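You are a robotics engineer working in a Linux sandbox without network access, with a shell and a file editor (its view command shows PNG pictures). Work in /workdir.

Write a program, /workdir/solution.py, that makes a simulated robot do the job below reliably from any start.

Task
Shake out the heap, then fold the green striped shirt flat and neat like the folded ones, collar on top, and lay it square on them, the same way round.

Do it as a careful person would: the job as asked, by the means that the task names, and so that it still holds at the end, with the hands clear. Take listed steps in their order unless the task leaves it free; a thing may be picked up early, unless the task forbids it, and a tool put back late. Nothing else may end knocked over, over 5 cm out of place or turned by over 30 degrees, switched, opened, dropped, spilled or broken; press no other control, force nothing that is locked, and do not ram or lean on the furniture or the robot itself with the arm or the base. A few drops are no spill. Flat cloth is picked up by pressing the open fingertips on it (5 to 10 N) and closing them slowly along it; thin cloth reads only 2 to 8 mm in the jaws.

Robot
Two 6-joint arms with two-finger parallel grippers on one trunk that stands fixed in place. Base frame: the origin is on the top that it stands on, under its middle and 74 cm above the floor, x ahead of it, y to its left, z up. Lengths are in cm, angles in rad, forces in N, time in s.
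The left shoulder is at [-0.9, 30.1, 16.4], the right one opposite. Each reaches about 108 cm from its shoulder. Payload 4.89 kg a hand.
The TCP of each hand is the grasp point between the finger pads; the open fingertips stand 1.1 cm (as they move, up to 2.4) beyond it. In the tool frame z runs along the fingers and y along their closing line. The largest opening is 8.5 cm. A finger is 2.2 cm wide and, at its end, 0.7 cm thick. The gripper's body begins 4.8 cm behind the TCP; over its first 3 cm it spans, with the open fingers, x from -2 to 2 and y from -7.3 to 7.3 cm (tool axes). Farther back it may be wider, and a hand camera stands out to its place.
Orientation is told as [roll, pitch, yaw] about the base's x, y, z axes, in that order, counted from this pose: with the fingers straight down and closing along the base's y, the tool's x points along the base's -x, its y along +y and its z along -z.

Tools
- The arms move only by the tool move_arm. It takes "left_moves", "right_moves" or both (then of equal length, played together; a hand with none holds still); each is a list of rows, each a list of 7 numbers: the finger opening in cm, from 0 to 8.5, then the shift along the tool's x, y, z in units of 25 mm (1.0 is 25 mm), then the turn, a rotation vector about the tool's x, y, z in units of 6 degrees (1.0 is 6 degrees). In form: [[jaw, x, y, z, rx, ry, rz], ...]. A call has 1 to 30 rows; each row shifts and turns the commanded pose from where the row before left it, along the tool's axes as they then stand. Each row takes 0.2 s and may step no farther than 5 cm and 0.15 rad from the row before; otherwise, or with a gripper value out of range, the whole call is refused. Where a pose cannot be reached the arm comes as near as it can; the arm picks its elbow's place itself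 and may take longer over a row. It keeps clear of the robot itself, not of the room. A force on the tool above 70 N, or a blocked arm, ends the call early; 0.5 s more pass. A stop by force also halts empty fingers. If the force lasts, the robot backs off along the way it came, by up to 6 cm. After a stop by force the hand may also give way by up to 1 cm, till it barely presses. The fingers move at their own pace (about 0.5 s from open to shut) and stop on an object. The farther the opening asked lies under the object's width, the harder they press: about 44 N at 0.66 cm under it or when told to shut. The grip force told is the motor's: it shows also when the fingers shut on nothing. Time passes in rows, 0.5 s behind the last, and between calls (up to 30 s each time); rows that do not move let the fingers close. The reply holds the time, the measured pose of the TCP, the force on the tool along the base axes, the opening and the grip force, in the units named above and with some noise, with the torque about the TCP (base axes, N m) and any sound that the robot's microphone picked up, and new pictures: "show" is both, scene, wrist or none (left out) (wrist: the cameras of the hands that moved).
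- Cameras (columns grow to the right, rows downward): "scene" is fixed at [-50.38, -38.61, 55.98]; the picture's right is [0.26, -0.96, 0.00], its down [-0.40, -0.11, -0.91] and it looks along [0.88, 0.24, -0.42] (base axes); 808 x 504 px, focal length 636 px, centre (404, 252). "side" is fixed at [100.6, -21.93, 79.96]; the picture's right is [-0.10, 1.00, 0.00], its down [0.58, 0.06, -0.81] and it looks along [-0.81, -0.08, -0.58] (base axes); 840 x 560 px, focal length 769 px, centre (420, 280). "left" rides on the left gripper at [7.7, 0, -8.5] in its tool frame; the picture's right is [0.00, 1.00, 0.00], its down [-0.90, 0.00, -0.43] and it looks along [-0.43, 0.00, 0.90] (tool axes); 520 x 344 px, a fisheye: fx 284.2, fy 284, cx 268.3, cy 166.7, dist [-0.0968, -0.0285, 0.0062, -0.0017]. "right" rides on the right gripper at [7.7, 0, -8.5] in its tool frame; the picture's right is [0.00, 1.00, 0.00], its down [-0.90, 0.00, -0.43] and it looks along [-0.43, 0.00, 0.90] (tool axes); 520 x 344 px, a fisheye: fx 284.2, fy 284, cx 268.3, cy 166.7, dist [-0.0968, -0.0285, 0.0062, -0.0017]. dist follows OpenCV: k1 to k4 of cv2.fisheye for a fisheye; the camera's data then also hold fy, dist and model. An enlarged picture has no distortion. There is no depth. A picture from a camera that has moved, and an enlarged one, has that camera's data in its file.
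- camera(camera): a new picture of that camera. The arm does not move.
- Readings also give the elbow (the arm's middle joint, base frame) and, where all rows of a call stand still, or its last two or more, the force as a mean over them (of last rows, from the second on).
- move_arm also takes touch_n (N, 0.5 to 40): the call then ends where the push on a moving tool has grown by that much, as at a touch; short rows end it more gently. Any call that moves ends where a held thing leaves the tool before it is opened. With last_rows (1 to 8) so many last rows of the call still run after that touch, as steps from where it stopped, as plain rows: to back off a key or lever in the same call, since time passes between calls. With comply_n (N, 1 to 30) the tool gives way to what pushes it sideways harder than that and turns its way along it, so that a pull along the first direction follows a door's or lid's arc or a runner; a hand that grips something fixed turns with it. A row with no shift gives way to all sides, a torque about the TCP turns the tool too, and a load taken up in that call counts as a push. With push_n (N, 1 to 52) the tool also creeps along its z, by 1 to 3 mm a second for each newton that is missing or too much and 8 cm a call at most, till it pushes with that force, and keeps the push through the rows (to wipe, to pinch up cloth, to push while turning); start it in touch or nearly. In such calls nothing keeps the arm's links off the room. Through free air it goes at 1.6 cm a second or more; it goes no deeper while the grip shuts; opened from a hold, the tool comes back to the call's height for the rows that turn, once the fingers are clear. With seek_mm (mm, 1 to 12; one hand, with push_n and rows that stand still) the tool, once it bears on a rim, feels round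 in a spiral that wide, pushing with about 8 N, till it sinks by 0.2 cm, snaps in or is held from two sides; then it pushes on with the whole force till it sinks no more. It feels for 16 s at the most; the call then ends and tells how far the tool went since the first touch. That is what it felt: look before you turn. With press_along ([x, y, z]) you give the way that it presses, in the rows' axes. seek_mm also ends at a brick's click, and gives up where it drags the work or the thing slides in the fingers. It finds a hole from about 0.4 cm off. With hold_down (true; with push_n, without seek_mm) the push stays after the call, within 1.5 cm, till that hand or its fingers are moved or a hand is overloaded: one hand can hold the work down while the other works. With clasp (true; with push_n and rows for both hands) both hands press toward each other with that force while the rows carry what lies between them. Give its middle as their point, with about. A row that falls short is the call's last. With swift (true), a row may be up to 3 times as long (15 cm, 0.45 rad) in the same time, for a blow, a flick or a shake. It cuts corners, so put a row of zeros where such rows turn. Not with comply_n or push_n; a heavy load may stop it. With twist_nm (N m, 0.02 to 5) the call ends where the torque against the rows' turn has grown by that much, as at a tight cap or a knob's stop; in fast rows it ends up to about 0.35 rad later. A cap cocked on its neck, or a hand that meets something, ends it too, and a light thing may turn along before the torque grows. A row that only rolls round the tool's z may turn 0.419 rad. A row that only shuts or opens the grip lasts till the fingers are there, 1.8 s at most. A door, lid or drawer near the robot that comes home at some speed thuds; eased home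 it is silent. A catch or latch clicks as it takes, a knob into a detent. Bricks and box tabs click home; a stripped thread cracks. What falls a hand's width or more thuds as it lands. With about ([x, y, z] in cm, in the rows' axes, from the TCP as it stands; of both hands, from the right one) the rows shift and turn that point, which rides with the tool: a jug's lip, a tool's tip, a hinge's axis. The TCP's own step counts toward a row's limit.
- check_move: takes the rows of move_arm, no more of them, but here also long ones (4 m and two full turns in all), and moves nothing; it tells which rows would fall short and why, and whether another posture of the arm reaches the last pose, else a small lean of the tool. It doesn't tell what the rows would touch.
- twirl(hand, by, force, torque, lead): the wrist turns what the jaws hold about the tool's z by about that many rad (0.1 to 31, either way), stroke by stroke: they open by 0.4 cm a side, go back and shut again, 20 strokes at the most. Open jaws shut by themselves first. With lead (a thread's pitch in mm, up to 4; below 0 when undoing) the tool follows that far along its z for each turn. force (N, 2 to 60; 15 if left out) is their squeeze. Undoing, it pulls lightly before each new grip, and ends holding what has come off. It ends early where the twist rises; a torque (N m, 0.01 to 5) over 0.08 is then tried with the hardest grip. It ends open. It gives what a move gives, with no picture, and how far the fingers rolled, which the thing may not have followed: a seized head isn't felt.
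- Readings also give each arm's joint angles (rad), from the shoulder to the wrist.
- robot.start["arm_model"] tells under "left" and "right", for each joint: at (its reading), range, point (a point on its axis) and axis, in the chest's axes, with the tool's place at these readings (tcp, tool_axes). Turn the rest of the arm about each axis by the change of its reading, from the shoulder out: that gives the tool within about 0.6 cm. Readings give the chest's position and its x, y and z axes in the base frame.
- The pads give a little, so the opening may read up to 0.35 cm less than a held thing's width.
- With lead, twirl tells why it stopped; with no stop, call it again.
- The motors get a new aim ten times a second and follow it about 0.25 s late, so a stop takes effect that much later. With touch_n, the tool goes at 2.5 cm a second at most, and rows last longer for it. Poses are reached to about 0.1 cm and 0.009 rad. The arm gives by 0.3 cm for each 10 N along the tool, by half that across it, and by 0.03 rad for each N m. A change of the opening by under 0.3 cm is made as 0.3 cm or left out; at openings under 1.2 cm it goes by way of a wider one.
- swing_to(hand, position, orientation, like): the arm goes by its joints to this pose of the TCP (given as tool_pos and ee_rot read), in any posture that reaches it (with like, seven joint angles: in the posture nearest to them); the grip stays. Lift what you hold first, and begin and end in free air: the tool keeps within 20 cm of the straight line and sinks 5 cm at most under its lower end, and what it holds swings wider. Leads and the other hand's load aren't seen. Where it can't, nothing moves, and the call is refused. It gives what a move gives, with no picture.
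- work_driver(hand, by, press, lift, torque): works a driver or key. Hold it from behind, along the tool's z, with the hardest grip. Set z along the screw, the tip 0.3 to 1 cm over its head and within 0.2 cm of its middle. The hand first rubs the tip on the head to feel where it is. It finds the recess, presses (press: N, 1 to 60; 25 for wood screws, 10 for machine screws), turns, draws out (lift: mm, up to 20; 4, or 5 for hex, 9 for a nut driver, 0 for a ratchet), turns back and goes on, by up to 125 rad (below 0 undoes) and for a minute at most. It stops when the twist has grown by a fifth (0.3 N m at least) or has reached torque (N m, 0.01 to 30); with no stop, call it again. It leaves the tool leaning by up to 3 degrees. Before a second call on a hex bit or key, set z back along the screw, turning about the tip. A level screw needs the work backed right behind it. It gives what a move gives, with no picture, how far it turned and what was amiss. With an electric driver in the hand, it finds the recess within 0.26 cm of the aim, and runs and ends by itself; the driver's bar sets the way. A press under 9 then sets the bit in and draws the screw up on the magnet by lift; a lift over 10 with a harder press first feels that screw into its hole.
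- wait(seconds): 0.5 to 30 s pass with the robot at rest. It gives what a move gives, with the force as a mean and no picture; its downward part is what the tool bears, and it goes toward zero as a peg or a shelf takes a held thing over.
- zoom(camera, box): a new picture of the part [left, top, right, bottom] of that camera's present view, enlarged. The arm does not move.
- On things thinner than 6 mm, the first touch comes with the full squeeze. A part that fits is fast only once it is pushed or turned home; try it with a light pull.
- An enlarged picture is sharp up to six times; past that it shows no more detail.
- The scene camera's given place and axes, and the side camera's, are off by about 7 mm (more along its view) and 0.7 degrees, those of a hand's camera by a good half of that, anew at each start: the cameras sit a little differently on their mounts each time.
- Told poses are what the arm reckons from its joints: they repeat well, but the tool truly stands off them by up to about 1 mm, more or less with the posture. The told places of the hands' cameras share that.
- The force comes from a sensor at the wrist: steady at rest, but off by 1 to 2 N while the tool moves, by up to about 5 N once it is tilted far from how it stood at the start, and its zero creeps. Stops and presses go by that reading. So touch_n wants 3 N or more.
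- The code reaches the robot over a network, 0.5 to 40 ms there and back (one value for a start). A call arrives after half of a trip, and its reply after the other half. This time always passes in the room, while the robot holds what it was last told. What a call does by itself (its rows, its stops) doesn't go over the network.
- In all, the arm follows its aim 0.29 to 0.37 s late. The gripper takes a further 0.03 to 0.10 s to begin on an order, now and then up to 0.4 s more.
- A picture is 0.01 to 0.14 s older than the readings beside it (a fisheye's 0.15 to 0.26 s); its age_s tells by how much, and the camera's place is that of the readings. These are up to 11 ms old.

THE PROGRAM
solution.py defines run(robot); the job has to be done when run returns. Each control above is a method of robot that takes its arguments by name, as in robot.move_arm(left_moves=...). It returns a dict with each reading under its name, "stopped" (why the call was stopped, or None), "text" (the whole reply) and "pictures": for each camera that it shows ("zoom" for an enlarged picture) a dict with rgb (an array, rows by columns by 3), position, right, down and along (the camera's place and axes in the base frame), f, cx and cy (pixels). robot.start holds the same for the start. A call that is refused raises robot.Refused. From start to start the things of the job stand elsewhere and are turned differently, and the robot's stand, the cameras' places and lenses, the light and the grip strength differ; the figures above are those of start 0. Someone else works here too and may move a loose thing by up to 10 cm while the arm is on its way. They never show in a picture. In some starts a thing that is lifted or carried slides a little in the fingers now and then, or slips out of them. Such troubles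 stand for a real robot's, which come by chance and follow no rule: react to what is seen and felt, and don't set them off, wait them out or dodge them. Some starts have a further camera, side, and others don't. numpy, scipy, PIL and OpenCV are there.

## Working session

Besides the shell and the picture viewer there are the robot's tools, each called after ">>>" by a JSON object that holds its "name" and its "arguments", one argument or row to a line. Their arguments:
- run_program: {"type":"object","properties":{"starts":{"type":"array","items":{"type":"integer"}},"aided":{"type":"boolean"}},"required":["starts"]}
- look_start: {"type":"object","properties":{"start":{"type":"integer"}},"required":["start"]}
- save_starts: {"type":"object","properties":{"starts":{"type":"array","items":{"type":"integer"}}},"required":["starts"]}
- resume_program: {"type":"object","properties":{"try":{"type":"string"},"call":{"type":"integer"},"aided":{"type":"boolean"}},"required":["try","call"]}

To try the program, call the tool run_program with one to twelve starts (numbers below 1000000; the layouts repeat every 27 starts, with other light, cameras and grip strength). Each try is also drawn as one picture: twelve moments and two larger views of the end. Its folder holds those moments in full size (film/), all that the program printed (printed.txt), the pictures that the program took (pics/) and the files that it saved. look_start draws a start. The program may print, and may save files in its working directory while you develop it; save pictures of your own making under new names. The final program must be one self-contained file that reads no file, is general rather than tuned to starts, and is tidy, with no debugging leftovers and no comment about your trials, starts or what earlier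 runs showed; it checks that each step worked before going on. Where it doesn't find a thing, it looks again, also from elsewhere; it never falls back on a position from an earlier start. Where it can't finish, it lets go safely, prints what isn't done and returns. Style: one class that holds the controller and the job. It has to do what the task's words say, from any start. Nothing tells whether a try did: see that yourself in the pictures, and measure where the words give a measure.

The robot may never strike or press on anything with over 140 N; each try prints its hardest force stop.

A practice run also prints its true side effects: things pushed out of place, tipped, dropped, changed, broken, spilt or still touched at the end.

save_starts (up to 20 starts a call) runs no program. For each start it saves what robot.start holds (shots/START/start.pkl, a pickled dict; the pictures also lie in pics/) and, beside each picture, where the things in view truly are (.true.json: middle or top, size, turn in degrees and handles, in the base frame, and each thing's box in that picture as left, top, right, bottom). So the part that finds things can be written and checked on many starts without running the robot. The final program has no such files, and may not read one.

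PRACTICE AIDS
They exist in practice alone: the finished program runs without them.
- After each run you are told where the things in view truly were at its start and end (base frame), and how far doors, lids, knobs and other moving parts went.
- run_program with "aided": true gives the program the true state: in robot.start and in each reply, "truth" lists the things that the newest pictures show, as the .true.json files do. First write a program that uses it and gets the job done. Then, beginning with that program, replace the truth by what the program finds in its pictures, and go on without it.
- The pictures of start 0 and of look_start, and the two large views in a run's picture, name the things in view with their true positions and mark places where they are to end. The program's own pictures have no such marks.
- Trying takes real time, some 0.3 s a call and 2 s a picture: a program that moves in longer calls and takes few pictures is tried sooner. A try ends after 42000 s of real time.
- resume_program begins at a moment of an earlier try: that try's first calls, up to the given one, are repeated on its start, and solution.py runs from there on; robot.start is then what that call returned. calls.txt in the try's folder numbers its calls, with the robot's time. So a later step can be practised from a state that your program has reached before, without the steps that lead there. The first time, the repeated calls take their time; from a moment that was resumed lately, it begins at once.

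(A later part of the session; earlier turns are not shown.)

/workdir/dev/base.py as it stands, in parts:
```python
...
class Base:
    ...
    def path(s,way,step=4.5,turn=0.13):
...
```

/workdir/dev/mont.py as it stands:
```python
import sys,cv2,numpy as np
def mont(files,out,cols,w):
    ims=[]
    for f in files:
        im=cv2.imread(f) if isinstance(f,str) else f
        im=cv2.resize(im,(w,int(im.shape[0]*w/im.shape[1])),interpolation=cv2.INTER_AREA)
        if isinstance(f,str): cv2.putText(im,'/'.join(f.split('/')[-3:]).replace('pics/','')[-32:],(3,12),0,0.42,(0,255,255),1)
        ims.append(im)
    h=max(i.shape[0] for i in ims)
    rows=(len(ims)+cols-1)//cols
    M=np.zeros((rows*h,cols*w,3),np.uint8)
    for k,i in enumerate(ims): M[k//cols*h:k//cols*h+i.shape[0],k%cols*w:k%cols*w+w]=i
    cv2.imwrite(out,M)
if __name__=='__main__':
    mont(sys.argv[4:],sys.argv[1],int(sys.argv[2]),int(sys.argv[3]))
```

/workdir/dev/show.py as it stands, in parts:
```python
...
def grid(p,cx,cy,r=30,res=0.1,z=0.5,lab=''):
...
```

```bash
cd /workdir; ls; ls dev; cat dev/motion.py; cat dev/ctl.py
```

```text
dev
pics
runs
shots
solution.py
start0
__pycache__
base.py
ctl.py
geo.py
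kin.py
log.py
m1.jpg
m2.jpg
mock.py
mont.py
motion.py
show.py
import itertools
import numpy as np
from scipy.spatial.transform import Rotation

HANDS = ("left", "right")
UP = np.array([0.0, 0.0, 1.0])
TOOL_DOWN = np.diag([-1.0, 1.0, -1.0])
MIRROR = {"left": np.array([1.0, -1.0, 1.0]), "right": np.ones(3)}
BASE = np.array([6.0, -42.0, 16.39])
UPPER_ARM, FOREARM, WRIST_SIDE, WRIST_LINK, TOOL_LENGTH, ARM_SIDE = 42.5, 39.2, 12.7, 10.0, 24.2, 13.4
JOINT_LOW = np.array([-2.9, -1.6, 0.25, -1.08, 0.3, -2.97])
JOINT_HIGH = np.array([2.9, 1.9, 2.8, 4.7, 2.84, 2.97])
LINKS = ("base", "shoulder", "upper", "elbow", "fore", "wrist1", "wrist2", "wrist3", "camera", "knuckles", "fingers")
RADII = np.array([9.5, 9.0, 8.0, 8.0, 5.0, 4.7, 4.7, 4.5, 2.7, 2.3, 1.9])
POST = np.array([[[0, 0, 0], [0, 0, 4]], [[-9, 0, 10], [8, 0, 10]], [[0, 0, 10], [-16, 0, 80]]], float)
POST_RADII = np.array([5.0, 3.0, 3.0])


def vec(*a):
    return np.array(a, float)


def dot(a, b):
    return (a * b).sum(-1)


def unit(a):
    return a / (np.linalg.norm(a, axis=-1, keepdims=True) + 1e-9)


def heading(angle):
    return np.stack([np.cos(angle), np.sin(angle)], -1)


def bearing(d):
    return np.arctan2(d[..., 1], d[..., 0])


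def wrap(angle):
    return (angle + np.pi) % (2 * np.pi) - np.pi


def at(xy, z):
    xy = np.asarray(xy, float)[..., :2]
    return np.concatenate([xy, np.broadcast_to(np.asarray(z, float)[..., None], xy.shape[:-1] + (1,))], -1)


def turned(v, axis, angle):
    c, s = np.cos(angle)[..., None], np.sin(angle)[..., None]
    return v * c + np.cross(axis, v) * s + axis * dot(axis, v)[..., None] * (1 - c)


def tip_reach(jaw):
    """How far the fingertips stand beyond the TCP at this opening."""
    return 2.4 - 5.7 * (1 - np.sqrt(1 - ((np.asarray(jaw) / 2 - 0.52) / 5.7) ** 2))


def tool_axes(azimuth, lean=0.0, roll=0.0, flip=1.0):
    """Fingers down and closing along the azimuth; lean tilts about the closing line, roll moves the wrist along it."""
    azimuth, lean, roll, flip = np.broadcast_arrays(*(np.asarray(a, float) for a in (azimuth, lean, roll, flip)))
    y = at(heading(azimuth), 0.0)
    ridge = np.cross(UP, y)
    z = turned(turned(-UP + 0 * y, y, lean), ridge, roll)
    y = turned(y, ridge, roll) * flip[..., None]
    return np.stack([np.cross(y, z), y, z], -1)


def inverse(hand, p, R):
    """Joint angles (elbow up) for TCP poses, and how far each pose is inside the arm's range."""
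    m = MIRROR[hand]
    p, tx, tz = np.broadcast_arrays(p * m, R[..., 0] * m, R[..., 2] * m)
    w3 = p - TOOL_LENGTH * tz - BASE
    r = np.hypot(w3[..., 0], w3[..., 1])
    q1 = wrap(bearing(w3) - np.arcsin(np.clip(ARM_SIDE / r, -1, 1)))
    f = at(heading(q1), 0.0)
    side = np.cross(UP, f)
    pitch = np.arctan2(-dot(tz, f), -tz[..., 2])
    e = np.cos(pitch)[..., None] * f - np.sin(pitch)[..., None] * UP
    w1 = w3 - WRIST_LINK * e
    a, b = dot(w1, f), w1[..., 2]
    c3 = (a * a + b * b - UPPER_ARM ** 2 - FOREARM ** 2) / (2 * UPPER_ARM * FOREARM)
    q3 = np.arccos(np.clip(c3, -1, 1))
    q2 = np.arctan2(a, b) - np.arctan2(FOREARM * np.sin(q3), UPPER_ARM + FOREARM * np.cos(q3))
    q5 = np.arccos(np.clip(dot(tz, side), -1, 1))
    q6 = np.arctan2(dot(tx, np.cross(e, tz)), -dot(tx, e))
    q = np.stack([q1, q2, q3, q2 + q3 - pitch, q5, q6], -1)
    room = np.minimum(30 * np.minimum(q - JOINT_LOW, JOINT_HIGH - q).min(-1), r - ARM_SIDE - 2.5)
    return q, room


def forward(hand, q):
    """TCP position, tool axes and the end points of the capsules around the links."""
    q1, q2, q3, q4, q5, q6 = (q[..., i:i + 1] for i in range(6))
    f = at(heading(q[..., 0]), 0.0)
    side = np.cross(UP, f)
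    b = BASE + 0 * f
    elbow = b + UPPER_ARM * (np.sin(q2) * f + np.cos(q2) * UP)
    w1 = elbow + FOREARM * (np.sin(q2 + q3) * f + np.cos(q2 + q3) * UP) + (ARM_SIDE - WRIST_SIDE) * side
    pitch = q2 + q3 - q4
    e = np.cos(pitch) * f - np.sin(pitch) * UP
    w2 = w1 + WRIST_SIDE * side
    w3 = w2 + WRIST_LINK * e
    tz = -(np.sin(pitch) * f + np.cos(pitch) * UP) * np.sin(q5) + side * np.cos(q5)
    tx = -e * np.cos(q6) + np.cross(e, tz) * np.sin(q6)
    ty = np.cross(tz, tx)
    p = w3 + TOOL_LENGTH * tz
    ends = [(b - 14 * UP, b + UP), (b, b + 14.5 * side), (b + 13.8 * side, elbow + 13.8 * side),
            (elbow + 14.5 * side, elbow + side), (elbow + 0.7 * side, w1), (w1 - 1.5 * side, w2),
            (w2 - 1.5 * e, w3), (w3 - 1.5 * tz, p - 11 * tz), (p - 9 * tz + 7 * tx, p - 10 * tz - 5 * tx),
            (p - 5.5 * tz - 3.5 * ty, p - 5.5 * tz + 3.5 * ty), (p - 5 * tz, p + tz)]
    m = MIRROR[hand]
    tx, tz = tx * m, tz * m
    return p * m, np.stack([tx, np.cross(tz, tx), tz], -1), np.stack([np.stack(c, -2) for c in ends], -3) * m


def capsule_gap(a, ra, b, rb):
    """Smallest gap between two sets of capsules (..., n, 2, 3)."""
    a, b = a[..., :, None, :, :].astype(np.float32), b[..., None, :, :, :].astype(np.float32)
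    mul = lambda x, y: np.einsum("...i,...i->...", x, y)
    u, v, w = a[..., 1, :] - a[..., 0, :], b[..., 1, :] - b[..., 0, :], a[..., 0, :] - b[..., 0, :]
    uu, uv, vv, uw, vw = mul(u, u), mul(u, v), mul(v, v), mul(u, w), mul(v, w)
    s = np.clip((uv * vw - vv * uw) / (uu * vv - uv * uv + 1e-2), 0, 1)
    t = np.clip((uv * s + vw) / vv, 0, 1)
    s = np.clip((uv * t - uw) / uu, 0, 1)
    d = w + s[..., None] * u - t[..., None] * v
    return (np.sqrt(mul(d, d)) - ra[:, None] - rb).min((-1, -2))


def self_gap(links):
    """Gap of one arm to its own shoulder and to the post."""
    return np.minimum(capsule_gap(links[..., 6:, :, :], RADII[6:], links[..., :3, :, :], RADII[:3]),
                      capsule_gap(links[..., 3:, :, :], RADII[3:], POST, POST_RADII))


def mutual_gap(a, b):
    return capsule_gap(a, RADII, b, RADII)
import pickle, time, os
from motion import *
LEANS=np.radians([0,-12,12,-24,24,-36,36])
class Stuck(Exception): pass
class Track:
    """Fingertip path of one hand."""
    def __init__(s,points,azimuth,roll=0.,leans=LEANS,end_leans=None,swivels=(0.,),free=None):
        s.points=np.asarray(points,float); n=len(s.points)
        s.azimuth=np.broadcast_to(azimuth,n).astype(float); s.roll=np.broadcast_to(roll,n).astype(float)
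        s.leans=leans; s.end_leans=end_leans; s.swivels=swivels; s.free=free
class Ctl:
    def __init__(s,robot):
        s.robot=robot; s.state=dict(robot.start); s.t0=time.time()
        s.jaw={h:(0. if s.state[h+'_grasp_force']>5 else min(8.5,s.state[h+'_width'])) for h in HANDS}
        s.pile=None; s.nshot=0
    def pose(s,h): return np.array(s.state[h+'_tool_pos'],float),Rotation.from_euler('xyz',s.state[h+'_ee_rot']).as_matrix()@TOOL_DOWN
    def joints(s,h): return np.delete(np.array(s.state[h+'_joint angles'],float),2)
    def truth(s):
        for t in s.state.get('truth') or []:
            if t['name'].startswith('green'): return t
    def note(s,tag=''):
        l=s.state; t=s.truth()
        with open('log.txt','a') as f:
            print(f"[{tag}] t={l['time_s']:.1f} r={time.time()-s.t0:.0f}",*[f"{h[0]}:{np.round(s.pose(h)[0],1)} w={l[h+'_width']} g={l[h+'_grasp_force']:.0f} F={np.round(l[h+'_contact_force']).astype(int)}" for h in HANDS if l[h+'_tool_pos'][2]<15 or l[h+'_grasp_force']>3],(l.get('stopped') or '')[:90],
              f"| own {t['own_corners']} neck {t['neck']} open {t['lies_open']} top {t['top_z']}" if t else '',file=f)
    def send(s,rows,**kw):
        r=s.robot.move_arm(**{h+'_moves':v for h,v in rows.items()},**kw); s.state.update(r)
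        for h,v in rows.items(): s.jaw[h]=v[-1][0]
        return r
    def follow(s,way,step=4.6,turn=0.138,**kw):
        """way: hand -> (positions, axes, jaws or None); the waypoints of both hands are played together."""
        hs=list(way); n=len(way[hs[0]][0]); step=np.broadcast_to(step,n); path={h:[] for h in hs}
        cur={h:(*s.pose(h),s.jaw[h]) for h in hs}
        for i in range(n):
            nx={h:(way[h][0][i],way[h][1][i],s.jaw[h] if way[h][2] is None else np.broadcast_to(way[h][2],n)[i]) for h in hs}
            rv={h:Rotation.from_matrix(cur[h][1].T@nx[h][1]).as_rotvec() for h in hs}
            k=int(np.ceil(max(max(np.linalg.norm(nx[h][0]-cur[h][0])/step[i],np.linalg.norm(rv[h])/turn,.01) for h in hs)))
            for h in hs:
                path[h]+=[(cur[h][0]+f*(nx[h][0]-cur[h][0]),cur[h][1]@Rotation.from_rotvec(f*rv[h]).as_matrix(),cur[h][2]+f*(nx[h][2]-cur[h][2])) for f in np.arange(1,k+1)/k]
            cur=nx
        total=len(path[hs[0]])
        for a in range(0,total,30):
            rows={}
            for h in hs:
                p,R=s.pose(h); rows[h]=[]
                for q,Q,j in path[h][a:a+30]:
                    d=R.T@(q-p); d*=min(1,(14.9 if kw.get('swift') else 4.98)/(np.linalg.norm(d)+1e-9)); w=Rotation.from_matrix(R.T@Q).as_rotvec(); w*=min(1,(.449 if kw.get('swift') else .1495)/(np.linalg.norm(w)+1e-9))
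                    rows[h].append([float(np.clip(j,0,8.5)),*(d/2.5).tolist(),*(w/np.radians(6)).tolist()]); p,R=p+R@d,R@Rotation.from_rotvec(w).as_matrix()
            r=s.send(rows,**kw)
            miss=max(np.linalg.norm(s.pose(h)[0]-path[h][min(total,a+30)-1][0]) for h in hs)
            if r['stopped'] or miss>2.5:
                s.note(f'SHORT {miss:.1f}'); return False
        return True
    # ---- planning
    def room(s,h,q):
        p,R,links=forward(h,q)
        low=links[...,3:10,:,2].min(-1)-np.array([6,4,4,4,4,2.5,1.5])
        g=np.minimum(self_gap(links),low.min(-1)+1)
        return g,links
    def options(s,h,t,keep=14):
        ends=t.end_leans
        o=np.array([(a,b,f,w) for a in t.leans for b in ([a] if ends is None else ends) for f in (1,-1) for w in t.swivels])
        mix=np.linspace(0,1,len(t.points)) if t.free is None else np.asarray(t.free,float)
        R=tool_axes(t.azimuth+o[:,3:4],o[:,:1]*(1-mix)+o[:,1:2]*mix,t.roll,o[:,2:3])
        p=t.points-2.4*R[...,2]
        q,g=inverse(h,p,R); g=g.min(1); g[(np.abs(np.diff(q,axis=1)).max((1,2),initial=0)>2.2)]=-9
        i=np.flatnonzero(g>0)
        if not len(i): return None
        g2,links=s.room(h,q[i]); g=np.minimum(g[i],g2.min(1))
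        cost=1.5*o[i,0]**2+.8*o[i,1]**2+np.abs(o[i,3])+.3*np.clip(3-g,0,3)**2/3+.03*np.abs(q[i,0,5]-s.joints(h)[5])+99*(g<0)
        k=np.argsort(cost)[:keep*3]; k=k[cost[k]<90]
        if not len(k): return None
        return dict(p=p[i[k]],R=R[i[k]],q=q[i[k]],links=links[k],cost=cost[k],opt=o[i[k]])
    def parks(s,h):
        q=np.array([[a,b,c,b+c,1.57,s.joints(h)[5]*.5] for a in (-.9,-.5,0,.5,-1.3,-1.7) for b,c in ((0,1.35),(.35,.9))])
        q=np.vstack([s.joints(h),q]); g,links=s.room(h,q); ok=g>0; ok[0]&=forward(h,q[0])[0][2]>12
        return q[ok],links[ok]
    def plan(s,tracks,hands=None):
        best=None
        for hs in hands or (list(itertools.permutations(HANDS,len(tracks)))):
            o=[s.options(h,t) for h,t in zip(hs,tracks)]
            if any(x is None for x in o): continue
            if len(hs)==2:
                c=o[0]['cost'][:,None]+o[1]['cost']; order=np.argsort(c,axis=None)
                for a in range(0,len(order),60):
                    i,j=np.unravel_index(order[a:a+60],c.shape); g=mutual_gap(o[0]['links'][i],o[1]['links'][j]).min(1)
                    cc=c[i,j]+.1*np.clip(3-g,0,3)**2+99*(g<0); k=cc.argmin()
                    if cc[k]<90: break
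                else: continue
                cand=(cc[k],{h:{n:v[x] for n,v in oo.items()} for h,oo,x in zip(hs,o,(i[k],j[k]))},{})
            else:
                other=HANDS[hs[0]=='left']; q,links=s.parks(other)
                g=mutual_gap(o[0]['links'][:12,None],links[None,:,None]).min(2)
                cc=o[0]['cost'][:12,None]+.03*np.clip(6-g,0,6)**2+99*(g<0)+.05*np.abs(q-s.joints(other)).sum(1); i,j=np.unravel_index(cc.argmin(),cc.shape)
                if cc[i,j]>90: continue
                cand=(cc[i,j],{hs[0]:{n:v[i] for n,v in o[0].items()}},{other:q[j]})
            if best is None or cand[0]<best[0]: best=cand
        return best
    def clear(s,Q,floor):
        g=[];L=[]
        for k,h in enumerate(HANDS):
            q=Q[...,6*k:6*k+6]; a,links=s.room(h,q); L.append(links)
            g.append(np.minimum(a,links[...,8:,:,2].min((-1,-2))-floor[k]))
        return np.minimum(np.minimum(*g),mutual_gap(*L))
    def travel(s,goal,jaws={},floor=13):
        a=np.concatenate([s.joints(h) for h in HANDS]); b=np.concatenate([goal.get(h,s.joints(h)) for h in HANDS])
        fl=[min(floor,*(forward(h,x[6*k:6*k+6])[2][8:,:,2].min()-1.5 for x in(a,b))) for k,h in enumerate(HANDS)]
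        need=min(1.,s.clear(a,fl)-.3,s.clear(b,fl)-.3)
        def line(u,v): return u+(v-u)*np.linspace(0,1,int(np.abs((v-u)*np.tile([1,1,1,.6,.6,.3],2)).max()/.06)+2)[:,None]
        ok=lambda u,v:s.clear(line(u,v),fl).min()>=need
        route=[a,b] if ok(a,b) else None
        rng=np.random.default_rng(0); trees=[[(a,None)],[(b,None)]]
        for it in range(0 if route else 400):
            f=np.repeat(rng.random(2),6); x=a+f*(b-a)+rng.normal(0,min(.8,.15+.01*it),12)*np.tile([1,.6,.6,.6,.5,.3],2)+np.tile([0,-.1,-.2,-.3,0,0],2)
            x=np.clip(x,np.tile(JOINT_LOW,2),np.tile(JOINT_HIGH,2))
            if s.clear(x,fl)<need+1 or min(inverse(h,*forward(h,x[6*k:6*k+6])[:2])[1] for k,h in enumerate(HANDS))<0: continue
            hit=[]
            for T in trees:
                for i in sorted({0,int(np.argmin([np.abs(n-x).sum() for n,_ in T]))}):
                    if ok(T[i][0],x): T.append((x,i)); hit.append(1); break
            if len(hit)==2:
                def back(T):
                    i=len(T)-1;o=[]
                    while i is not None: o.append(T[i][0]); i=T[i][1]
                    return o
                route=back(trees[0])[::-1]+back(trees[1])[1:]; break
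        if route is None: raise Stuck('no way for the arms')
        Q=np.vstack([u+(v-u)*np.linspace(0,1,120)[:,None] for u,v in zip(route,route[1:])])
        F={h:forward(h,Q[:,6*k:6*k+6])[:2] for k,h in enumerate(HANDS)}
        d=np.max([np.maximum(np.linalg.norm(np.diff(p,axis=0),axis=1)/4.3,Rotation.from_matrix(R[:-1].transpose(0,2,1)@R[1:]).magnitude()/.128) for p,R in F.values()],0)
        c=np.r_[0,np.cumsum(d)]; n=int(np.ceil(c[-1]))+1; i=np.minimum(np.searchsorted(c,np.linspace(0,c[-1],n+1)[1:]),len(Q)-1)
        return s.follow({h:(p[i],R[i],jaws.get(h,s.jaw[h])) for h,(p,R) in F.items()},step=4.95,turn=.149)
    # ---- cloth
    def shift(s,hs,offsets,jaw=None,**kw):
        return s.follow({h:([s.pose(h)[0]+(o[h] if isinstance(o,dict) else o) for o in offsets],[s.pose(h)[1]]*len(offsets),jaw) for h in hs},**kw)
    def pinch(s,plan,w0=3.,push=6,first=1):
        hs=plan[1]
        if not s.travel({**{h:o['q'][0] for h,o in hs.items()},**plan[2]},{h:w0 for h in hs}): raise Stuck('travel')
        lift=lambda o:1.1*abs(o['R'][first][2,0])*UP+(2.4-tip_reach(w0))*o['R'][first][:,2]
        s.follow({h:([o['p'][first]+lift(o)+2*UP,o['p'][first]+lift(o)+.7*UP],[o['R'][first]]*2,w0) for h,o in hs.items()},step=[4.6,1])
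        s.send({h:[[w0,0,0,0,0,0,0]]*4 for h in hs},push_n=push); s.note('pressed')
        ws=[*np.arange(w0-.8,1.2,-.8),0,0]
        s.send({h:[[float(w),.12*(-1)**k,0,-.01,0,0,0] for k,w in enumerate(ws)] for h in hs}); s.note('shut')
    def carry(s,plan,a,b,**kw):
        return s.follow({h:(o['p'][a:b],o['R'][a:b],None) for h,o in plan[1].items()},**kw)
    def let_go(s,plan,jaw=2.5):
        hs=plan[1]
        s.follow({h:([s.pose(h)[0]+.35*k*UP for k in (1,2,3)]+[o['p'][-1]],[s.pose(h)[1]]*3+[o['R'][-1]],jaw) for h,o in hs.items()},step=3.5)
    def look(s,xy,name,height=52,half=150):
        best=None
        for h in HANDS:
            az=np.radians(np.arange(0,360,30)); R=tool_axes(az,np.radians(25.4)*np.array([-1,1])[:,None]).reshape(-1,3,3)
            R=R[np.abs((R@vec(-.43,0,.9))[:,2])>.98*np.hypot(.43,.9)]
            p=at(xy,height)-R@vec(7.7,0,-8.5); q,g=inverse(h,p,R); g2,links=s.room(h,q); g=np.minimum(g,g2)
            other=HANDS[h=='left']; pq,pl=s.parks(other)
            view=np.array([[at(xy,0),at(xy,height)]]); block=np.clip(26-capsule_gap(pl[:,4:],RADII[4:],view,np.zeros(1)),0,None)
            cc=99*(g<1)[:,None]+99*(mutual_gap(links[:,None],pl[None])<2)+np.abs(q-s.joints(h)).max(1)[:,None]+.3*np.abs(pq-s.joints(other)).max(1)+block+np.clip(24-capsule_gap(links[:,:5],RADII[:5],view*[1,1,.6],np.zeros(1)),0,None)[:,None]
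            i,j=np.unravel_index(cc.argmin(),cc.shape)
            if best is None or cc[i,j]<best[0]: best=(cc[i,j],h,{h:q[i],other:pq[j]})
        s.travel(best[2],{best[1]:8.5})
        r=s.robot.zoom(camera=best[1],box=[268-half,167-half,268+half,167+half]); s.state['truth']=r.get('truth')
        s.nshot+=1; pickle.dump(r['pictures']['zoom'],open(f'{s.nshot:02d}_{name}.pkl','wb')); s.note('look '+name)
        return r['pictures']['zoom']
def startno(): return int(os.getcwd().split('start')[-1].split('_')[0])
```

```bash
cd /workdir; cat solution.py; cat dev/base.py; cat dev/mock.py; cat dev/kin.py; ls runs | tail -20
```

```text
import sys; sys.path.insert(0,'/workdir/dev')
from base import *
tip=lambda w:2.4-5.715*(1-np.cos(np.arcsin((w/2-0.52)/5.715)))
def run(robot):
    s=Base(robot); v=startno()//27; t=s.truth(); c=V(*t['centre'][:2]); s1,s2=[V(*p[:2]) for p in t['own_corners'][2:]]
    u=lambda a:a/np.linalg.norm(a)
    G={'left':s1+2.0*u(c-s1),'right':s2+2.0*u(c-s2)}
    d=s2-s1; a=np.degrees(np.arctan2(d[1],d[0]))
    Y=-33; w0=[4,4,4,3,3,5][v]
    def pics(): s.cam('side'); s.cam('scene')
    def Rs(a,t=15): return {'left':ori(a,-t),'right':ori(a+180,-t) if v%2 else ori(a,t)}
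    R=Rs(a); P=lambda h,z,w=w0:V(*G[h],z+0.28)-R[h][:,2]*tip(w)
    s.go({h:(P(h,16),R[h],w0) for h in H},{h:(P(h,3),) for h in H},{**{h:(P(h,1.0),) for h in H},'n':2}); s.note('near')
    def both(rows,**k):
        s.upd(robot.move_arm(left_moves=rows,right_moves=rows,**k)); s.jaw={h:rows[-1][0] for h in H}
    still=lambda w:[w,0,0,0,0,0,0]
    if v==0: both([still(w0)]*5+[still(w) for w in (3,2,1,0)],push_n=7)
    elif v==3: both([still(w0)]*5+[still(0)],push_n=7)
    else:
        both([still(w0)]*5,push_n=7); s.note('pressed')
        if v==1: both([[w,0,0,.1*(-1)**k-.02,0,0,0] for k,w in enumerate([3.3,2.6,1.9,1.2,0,0])])
        if v==2: both([[0,.12*(-1)**k,0,-.02,0,0,0] for k in range(4)])
        if v==4: both([[w,.12*(-1)**k,0,-.01,0,0,0] for k,w in enumerate([2.2,1.4,0,0])])
        if v==5: both([[0,0,0,-.12,0,0,0]])
    s.note('shut')
    R2=Rs(-90,10); R2['left']=ori(-90,-35)
    def B(x,z,w,**k): return {'left':(V(x,Y+w,z),R2['left']),'right':(V(x,Y-w,z),R2['right']),**k}
    s.go({h:(s.pos(h)+V(0,0,12),) for h in H},B(52,48,16.5)); s.note('up'); pics()
    for w in (18.5,20,21.5):
        s.go(B(52,48,w)); s.note('w')
        if abs(s.last['left_contact_force'][1]-s.last['right_contact_force'][1])>5: break
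    w-=1; pics()
    if v in (1,2,3):
        s.go(B(52,38,w),B(52,48,w),B(52,38,w),B(52,48,w),B(52,48,w,n=2),step=14,swift=True); s.note('shaken'); pics()
    if v in (0,1): s.go(B(68,40,w),B(68,32,w),B(44,8,w),B(35,4,w),step=4)
    elif v==2: s.go(B(36,48,w,step=4),B(64,46,w,step=14),B(56,22,w,step=14),B(42,8,w,step=12),B(35,4,w,step=4),swift=True,step=14)
    elif v==3: s.go(B(36,40,w),B(38,30,w),B(60,7,w),B(70,4,w),step=4)
    elif v==4: s.go(B(36,40,w,step=4),B(66,34,w,step=14),B(40,6,w,step=14),B(35,4,w,step=4),swift=True,step=14)
    else: s.go(B(66,42,w),B(35,16,w),B(35,4,w),step=4)
    s.note('laid')
    s.go({h:(s.pos(h)+V(0,0,.5),None,3) for h in H},{h:(s.pos(h)+V(0,0,2),None,3) for h in H},{h:(s.pos(h)+V(0,0,15),) for h in H},{'left':(V(40,15,40),),'right':(V(60,Y,48),ori(0,25),8.5)})
    s.zoom('right',[100,0,420,320],'top'); s.note('top')
import numpy as np, cv2, pickle, time, os
from scipy.spatial.transform import Rotation as Rot
R0=np.diag([-1.,1.,-1.])
H=('left','right')
def rpy(r=0,p=0,y=0): return Rot.from_euler('xyz',[r,p,y]).as_matrix()@R0
def ori(yaw=0,pitch=0,roll=0): return rpy(np.radians(roll),np.radians(pitch),np.radians(yaw))
def V(*a): return np.array(a,float)
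class Base:
    def __init__(s,robot):
        s.r=robot; s.last=robot.start; s.n=0
        s.jaw={h:(8.5 if s.last[h+'_grasp_force']<3 and s.last[h+'_width']>8 else (0. if s.last[h+'_grasp_force']>3 else min(8.5,s.last[h+'_width']))) for h in H}
        s.t0=time.time()
    def pos(s,h): return np.array(s.last[h+'_tool_pos'],float)
    def rot(s,h): return rpy(*s.last[h+'_ee_rot'])
    def upd(s,r):
        s.last={**s.last,**r}
        return r
    def rep(s,tag=''):
        l=s.last
        print(f"[{tag}] t={l['time_s']:.1f} real={time.time()-s.t0:.0f}",*[f"{h[0]}:{np.round(s.pos(h),1)} w={l[h+'_width']} g={l[h+'_grasp_force']} F={np.round(l[h+'_contact_force'],1)}" for h in H],l.get('stopped'))
    def truth(s):
        for t in s.last.get('truth') or []:
            if isinstance(t,dict) and t['name'].startswith('green'): return t
    def rows(s,h,path):
        p,R=s.pos(h),s.rot(h); out=[]
        for q,Q,j in path:
            out.append([float(j),*(R.T@(q-p)/2.5),*(Rot.from_matrix(R.T@Q).as_rotvec()/np.radians(6))]); p,R=q,Q
        return out
    def play(s,paths,**kw):
        n=len(next(iter(paths.values())))
        for a in range(0,n,30):
            r=s.upd(s.r.move_arm(**{h+'_moves':s.rows(h,p[a:a+30]) for h,p in paths.items()},**kw))
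            for h,p in paths.items(): s.jaw[h]=p[min(n,a+30)-1][2]
            if r['stopped']: print('STOP',r['stopped'][:80]); break
            if any(np.linalg.norm(s.pos(h)-p[min(n,a+30)-1][0])>2 for h,p in paths.items()): break
        return r
    def path(s,way,step=4.5,turn=0.13):
        # way: list of {hand:(pos,R,jaw)} ; None keeps
        hs=[h for h in H if any(h in w for w in way)]
        cur={h:(s.pos(h),s.rot(h),s.jaw[h]) for h in hs}; out={h:[] for h in hs}
        for w in way:
            nx={}
            for h in hs:
                t=list(w.get(h,()))+[None]*3
                nx[h]=tuple(cur[h][i] if t[i] is None else (np.array(t[i],float) if i<2 else t[i]) for i in range(3))
            rv={h:Rot.from_matrix(cur[h][1].T@nx[h][1]).as_rotvec() for h in hs}
            n=int(np.ceil(max([w.get('n',1)]+[np.linalg.norm(nx[h][0]-cur[h][0])/w.get('step',step) for h in hs]+[np.linalg.norm(rv[h])/turn for h in hs])))
            for h in hs:
                for k in range(1,n+1):
                    f=k/n
                    out[h].append((cur[h][0]+f*(nx[h][0]-cur[h][0]),cur[h][1]@Rot.from_rotvec(f*rv[h]).as_matrix(),cur[h][2]+f*(nx[h][2]-cur[h][2])))
            cur=nx
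        return out
    def go(s,*way,step=4.5,turn=0.13,**kw):
        paths=s.path(way,step,turn)
        r=s.play(paths,**kw)
        for h,p in paths.items():
            e=np.linalg.norm(s.pos(h)-p[-1][0]); a=np.linalg.norm(Rot.from_matrix(s.rot(h).T@p[-1][1]).as_rotvec())
            if (e>0.6 or a>0.05) and not kw.get('push_n') and not kw.get('touch_n'): print('SHORT',h,round(e,2),round(a,3),[k[:90] for k in r['text'].split('\n') if 'short' in k or 'would' in k])
        return r
    def keep(s,p,name):
        pickle.dump(p,open(name+'.pkl','wb'))
    def cam(s,c,name=None):
        r=s.r.camera(camera=c); p=r['pictures'][c]
        if 'truth' in r: s.last['truth']=r['truth']
        if name: s.keep(p,name)
        return p
    def zoom(s,c,box,name=None):
        r=s.r.zoom(camera=c,box=[int(b) for b in box]); p=r['pictures']['zoom']
        if 'truth' in r: s.last['truth']=r['truth']
        if name: s.keep(p,name)
        return p
    def note(s,tag=''):
        l=s.last; t=s.truth()
        with open('log.txt','a') as f:
            print(f"[{tag}] t={l['time_s']:.1f} real={time.time()-s.t0:.0f}",*[f"{h[0]}:{np.round(s.pos(h),1)} w={l[h+'_width']} g={l[h+'_grasp_force']} F={np.round(l[h+'_contact_force'],1)}" for h in H],l.get('stopped') or '',
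              f"| own {t['own_corners']} neck {t['neck']} open {t['lies_open']} top {t['top_z']}" if t else '',file=f)
    def pinch(s,spots,w0=4.,press=0.1,push=None,rows=6,above=6,floor=0):
        # spots: hand->(xy,R)
        tip=lambda w:2.4-5.715*(1-np.cos(np.arcsin((w/2-0.52)/5.715)))
        P=lambda h,z:V(*spots[h][0][:2],floor)-spots[h][1][:,2]*z[0]+V(0,0,z[1])
        s.go({h:(P(h,(tip(w0),above)),spots[h][1],w0) for h in spots},{**{h:(P(h,(tip(w0),1.5)),) for h in spots},'step':3},{**{h:(P(h,(tip(w0),press)),) for h in spots},'step':0.8}); s.note('down')
        ws=np.linspace(w0,0,rows+1)[1:]
        if push:
            s.upd(s.r.move_arm(**{h+'_moves':[[w0,0,0,0,0,0,0]]*2+[[float(w),0,0,0,0,0,0] for w in ws] for h in spots},push_n=push))
            for h in spots: s.jaw[h]=0
        else:
            s.go(*[{h:(P(h,(tip(w),press+0.03*k)),None,w) for h in spots} for k,w in enumerate(ws)])
        s.note('shut')
def startno(): return int(os.getcwd().split('start')[-1].split('_')[0])
import sys,os,pickle,runpy,json,shutil; sys.path.insert(0,'/workdir/dev')
import numpy as np
from base import rpy,R0,Rot,H
from kin import audit,ik
class Mock:
    class Refused(Exception): pass
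    def __init__(s,start): s.start=start; s.st=dict(start); s.n=0
    def reply(s,**k): return {**s.st,'stopped':None,'text':'','pictures':s.start['pictures'],**k}
    def move_arm(s,left_moves=None,right_moves=None,swift=False,**kw):
        s.n+=1; T={}; n=len(left_moves or right_moves); assert n<=30
        for h,rows in zip(H,(left_moves,right_moves)):
            p=np.array(s.st[h+'_tool_pos'],float);R=rpy(*s.st[h+'_ee_rot']);P=[];Q=[]
            for r in rows or [[s.st[h+'_width'],0,0,0,0,0,0]]*n:
                r=np.array(r,float);k=3 if swift else 1
                assert np.linalg.norm(r[1:4])*2.5<=5*k and np.linalg.norm(r[4:])*np.radians(6)<=(.15*k if r[4] or r[5] or r[1:4].any() else .419) and 0<=r[0]<=8.53,r
                p=p+R@r[1:4]*2.5;R=R@Rot.from_rotvec(r[4:]*np.radians(6)).as_matrix();P.append(p);Q.append(R)
            T[h]=(np.array(P),np.array(Q)); s.st[h+'_tool_pos']=p.tolist(); s.st[h+'_ee_rot']=Rot.from_matrix(R@R0).as_euler('xyz').tolist(); s.st[h+'_width']=float(r[0]); s.st[h+'_joint angles']=np.insert(ik(h,p,R)[0],2,0).tolist()
        g=audit(*T['left'],*T['right']); k=min(g,key=lambda k:g[k].min())
        if g[k].min()<-0.3: print('   call',s.n,'row',g[k].argmin()+1,'of',n,k,g[k].min().round(1))
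        s.st['time_s']+=.2*n+.5
        return s.reply()
    def camera(s,camera): return s.reply()
    def zoom(s,camera,box): return s.reply(pictures={'zoom':s.start['pictures']['scene']})
    def wait(s,seconds): s.st['time_s']+=seconds; return s.reply()
    def check_move(s,**k): return s.reply(text='every row is in reach')
if __name__=='__main__':
    for n in map(int,sys.argv[1:]):
        st=pickle.load(open(f'/workdir/shots/{n%27}/start.pkl','rb')); st['truth']=json.load(open(f'/workdir/shots/{n%27}/pics/000_scene.true.json'))['things']
        d=f'/tmp/mock_start{n}'; os.makedirs(d,exist_ok=True); os.chdir(d)
        m=Mock(st); print('start',n); runpy.run_path('/workdir/solution.py')['run'](m); print('   time',round(m.st['time_s'],1))
import numpy as np
LO=np.array([-2.967,-1.658,0.035,-1.152,-2.967,-3.054]); HI=np.array([2.967,1.955,2.862,4.765,2.967,3.054])
Z=np.array([0,0,1.])
def dot(a,b): return (a*b).sum(-1)
def ik(h,p,R):
    m=np.array([1,-1. if h=='left' else 1,1]); p=p*m; tx=R[...,0]*m; tz=R[...,2]*m
    p,tx,tz=np.broadcast_arrays(p,tx,tz)
    b=np.array([6,-42,16.39]); W3=p-24.2*tz; d=W3-b; r=np.hypot(d[...,0],d[...,1])
    q1=np.arctan2(d[...,1],d[...,0])-np.arcsin(np.clip(13.4/r,-1,1))
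    f=np.stack([np.cos(q1),np.sin(q1),0*q1],-1); l=np.cross(Z,f)
    q5=np.arccos(np.clip(dot(tz,l),-1,1)); th=np.arctan2(-dot(tz,f),-tz[...,2])
    e=np.cos(th)[...,None]*f-np.sin(th)[...,None]*Z
    W2=W3-10*e; W1=W2-12.7*l; a=dot(W1-b,f); c=W1[...,2]-b[2]
    c3=(a*a+c*c-42.5**2-39.2**2)/(2*42.5*39.2); q3=np.arccos(np.clip(c3,-1,1))
    q2=np.arctan2(a,c)-np.arctan2(39.2*np.sin(q3),42.5+39.2*np.cos(q3))
    q6=np.arctan2(dot(tx,np.cross(e,tz)),-dot(tx,e))
    q=np.stack([q1,q2,q3,q2+q3-th,q5,q6],-1)
    E=b+42.5*(np.sin(q2)[...,None]*f+np.cos(q2)[...,None]*Z)
    ty=np.cross(tz,tx); b=b+0*p
    pts=dict(b=b,E=E,W1=W1,W2=W2,W3=W3,p=p,l=l,e=e,tx=tx,ty=ty,tz=tz,f=f)
    return q,(r>13.6)&(np.abs(c3)<1),{k:v*m for k,v in pts.items()}
def segdist(a0,a1,b0,b1):
    u=a1-a0;v=b1-b0;w=a0-b0
    A=dot(u,u)+1e-9;B=dot(u,v);C=dot(v,v)+1e-9;D=dot(u,w);E=dot(v,w)
    s=np.clip((B*E-C*D)/(A*C-B*B+1e-9),0,1); t=np.clip((B*s+E)/C,0,1); s=np.clip((B*t-D)/A,0,1)
    return np.linalg.norm(w+s[...,None]*u-t[...,None]*v,axis=-1)

def caps(P):
    l,e,tz,p,tx,ty=P['l'],P['e'],P['tz'],P['p'],P['tx'],P['ty']; b=P['b']; E=P['E']; W1=P['W1'];W2=P['W2'];W3=P['W3']
    return dict(base=(b-14*Z,b+1*Z,9.5),sh=(b,b+14.5*l,9),up=(b+13.8*l,E+13.8*l,8),el=(E+14.5*l,E+1*l,8),fore=(E+.7*l,W1+.7*l,5),
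      w1=(W1-1.5*l,W2,4.7),w2=(W2-1.5*e,W3,4.7),w3=(W3-1.5*tz,p-11*tz,4.5),cam=(p-9*tz+7*tx,p-10*tz-5*tx,2.7),fing=(p-5.5*tz-3.5*ty,p-5.5*tz+3.5*ty,2.3),tip=(p-5*tz,p+1*tz,1.9))
def gaps(A,B,ka=None,kb=None):
    return {(a,b):segdist(A[a][0],A[a][1],B[b][0],B[b][1])-A[a][2]-B[b][2] for a in ka or A for b in kb or B}
A=lambda *a:np.array(a,float)
POLE={'foot':(A(0,0,0),A(0,0,4),5),'plate':(A(-9,0,10),A(8,0,10),3),'mast':(A(0,0,10),A(-16,0,80),3)}
def audit(pl,Rl,pr,Rr):
    out={};C={}
    for h,p,R in(('left',pl,Rl),('right',pr,Rr)):
        q,ok,P=ik(h,p,R);C[h]=c=caps(P)
        out[(h,'reach')]=np.where(ok,9,-9); out[(h,'joint')]=50*np.minimum(q-LO,HI-q).min(-1)
        out.update({(h,)+k:v for k,v in {**gaps(c,POLE,['el','fore','w1','w2','w3','cam','fing','tip']),**gaps(c,c,['w2','w3','cam','fing','tip'],['base','sh','up'])}.items()})
    out.update(gaps(C['left'],C['right']))
    return out
007_start25
007_start26
008_start123
008_start15
008_start150
008_start42
008_start69
008_start96
009_start1
009_start12
009_start14
009_start15
009_start16
009_start25
010_start123
010_start15
010_start150
010_start42
010_start69
010_start96
```

```bash
cd /workdir; cat dev/show.py dev/geo.py; ls runs/010_start96 runs/010_start96/pics; python3 - <<'E'
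import sys; sys.path.insert(0,'dev')
from show import grid
from mont import mont
import cv2, numpy as np
ims=[grid(f'runs/010_start{n}/top.pkl',55,-33,32,0.16,0.3) for n in (15,42,96)]
cv2.imwrite('dev/m1.jpg',np.hstack(ims))
E
```

```text
import sys,pickle;sys.path.insert(0,'/workdir/dev')
from geo import *
from mont import mont
def grid(p,cx,cy,r=30,res=0.1,z=0.5,lab=''):
    if isinstance(p,str): lab=p.split('runs/')[-1]; p=pickle.load(open(p,'rb'))
    o=ortho(p,cx-r,cx+r,cy-r,cy+r,res,z)[...,::-1].copy()
    for x in range(int(np.ceil((cx-r)/5))*5,int(cx+r),5):
        for y in range(int(np.ceil((cy-r)/5))*5,int(cy+r),5):
            u=(int((cy+r-y)/res),int((cx+r-x)/res)); cv2.circle(o,u,2 if x%10==0 and y%10==0 else 1,(255,0,0),-1)
        if x%10==0: cv2.putText(o,str(x),(0,int((cx+r-x)/res)+4),0,.45,(255,255,255),1)
    for y in range(int(np.ceil((cy-r)/10))*10,int(cy+r),10): cv2.putText(o,str(y),(int((cy+r-y)/res)-12,o.shape[0]-4),0,.45,(255,255,255),1)
    cv2.putText(o,lab,(30,14),0,.5,(0,255,255),1)
    return o
import numpy as np,cv2
def project(p,P):
    d=np.asarray(P,float)-np.asarray(p['position'])
    x=d@np.asarray(p['right']);y=d@np.asarray(p['down']);z=d@np.asarray(p['along'])
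    if p.get('model')=='fisheye':
        r=np.hypot(x,y)+1e-9;t=np.arctan2(r,z);k=p['dist'];t2=t*t
        td=t*(1+t2*(k[0]+t2*(k[1]+t2*(k[2]+t2*k[3]))))
        u=p['cx']+p['f']*td*x/r;v=p['cy']+p['fy']*td*y/r
        bad=t>1.2
    else:
        bad=z<1;z=np.where(bad,1,z)
        u=p['cx']+p['f']*x/z;v=p['cy']+p.get('fy',p['f'])*y/z
    return np.stack([np.where(bad,-1e3,u),np.where(bad,-1e3,v)],-1)
def ortho(p,x0=-60,x1=100,y0=-90,y1=90,res=0.4,z=0):
    # up = +x, left = +y
    X,Y=np.meshgrid(np.arange(x1,x0,-res),np.arange(y1,y0,-res),indexing='ij')
    uv=project(p,np.stack([X,Y,np.full_like(X,z)],-1)).astype(np.float32)
    return cv2.remap(p['rgb'],uv[...,0],uv[...,1],cv2.INTER_LINEAR)
runs/010_start96:
calls.txt
film
film.png
log.txt
pics
printed.txt
solution.py
top.pkl

runs/010_start96/pics:
000_left.json
000_left.png
000_right.json
000_right.png
000_scene.json
000_scene.png
000_side.json
000_side.png
006_side.json
006_side.png
007_scene.json
007_scene.png
011_side.json
011_side.png
012_scene.json
012_scene.png
014_side.json
014_side.png
015_scene.json
015_scene.png
019_zoom.json
019_zoom.png
```

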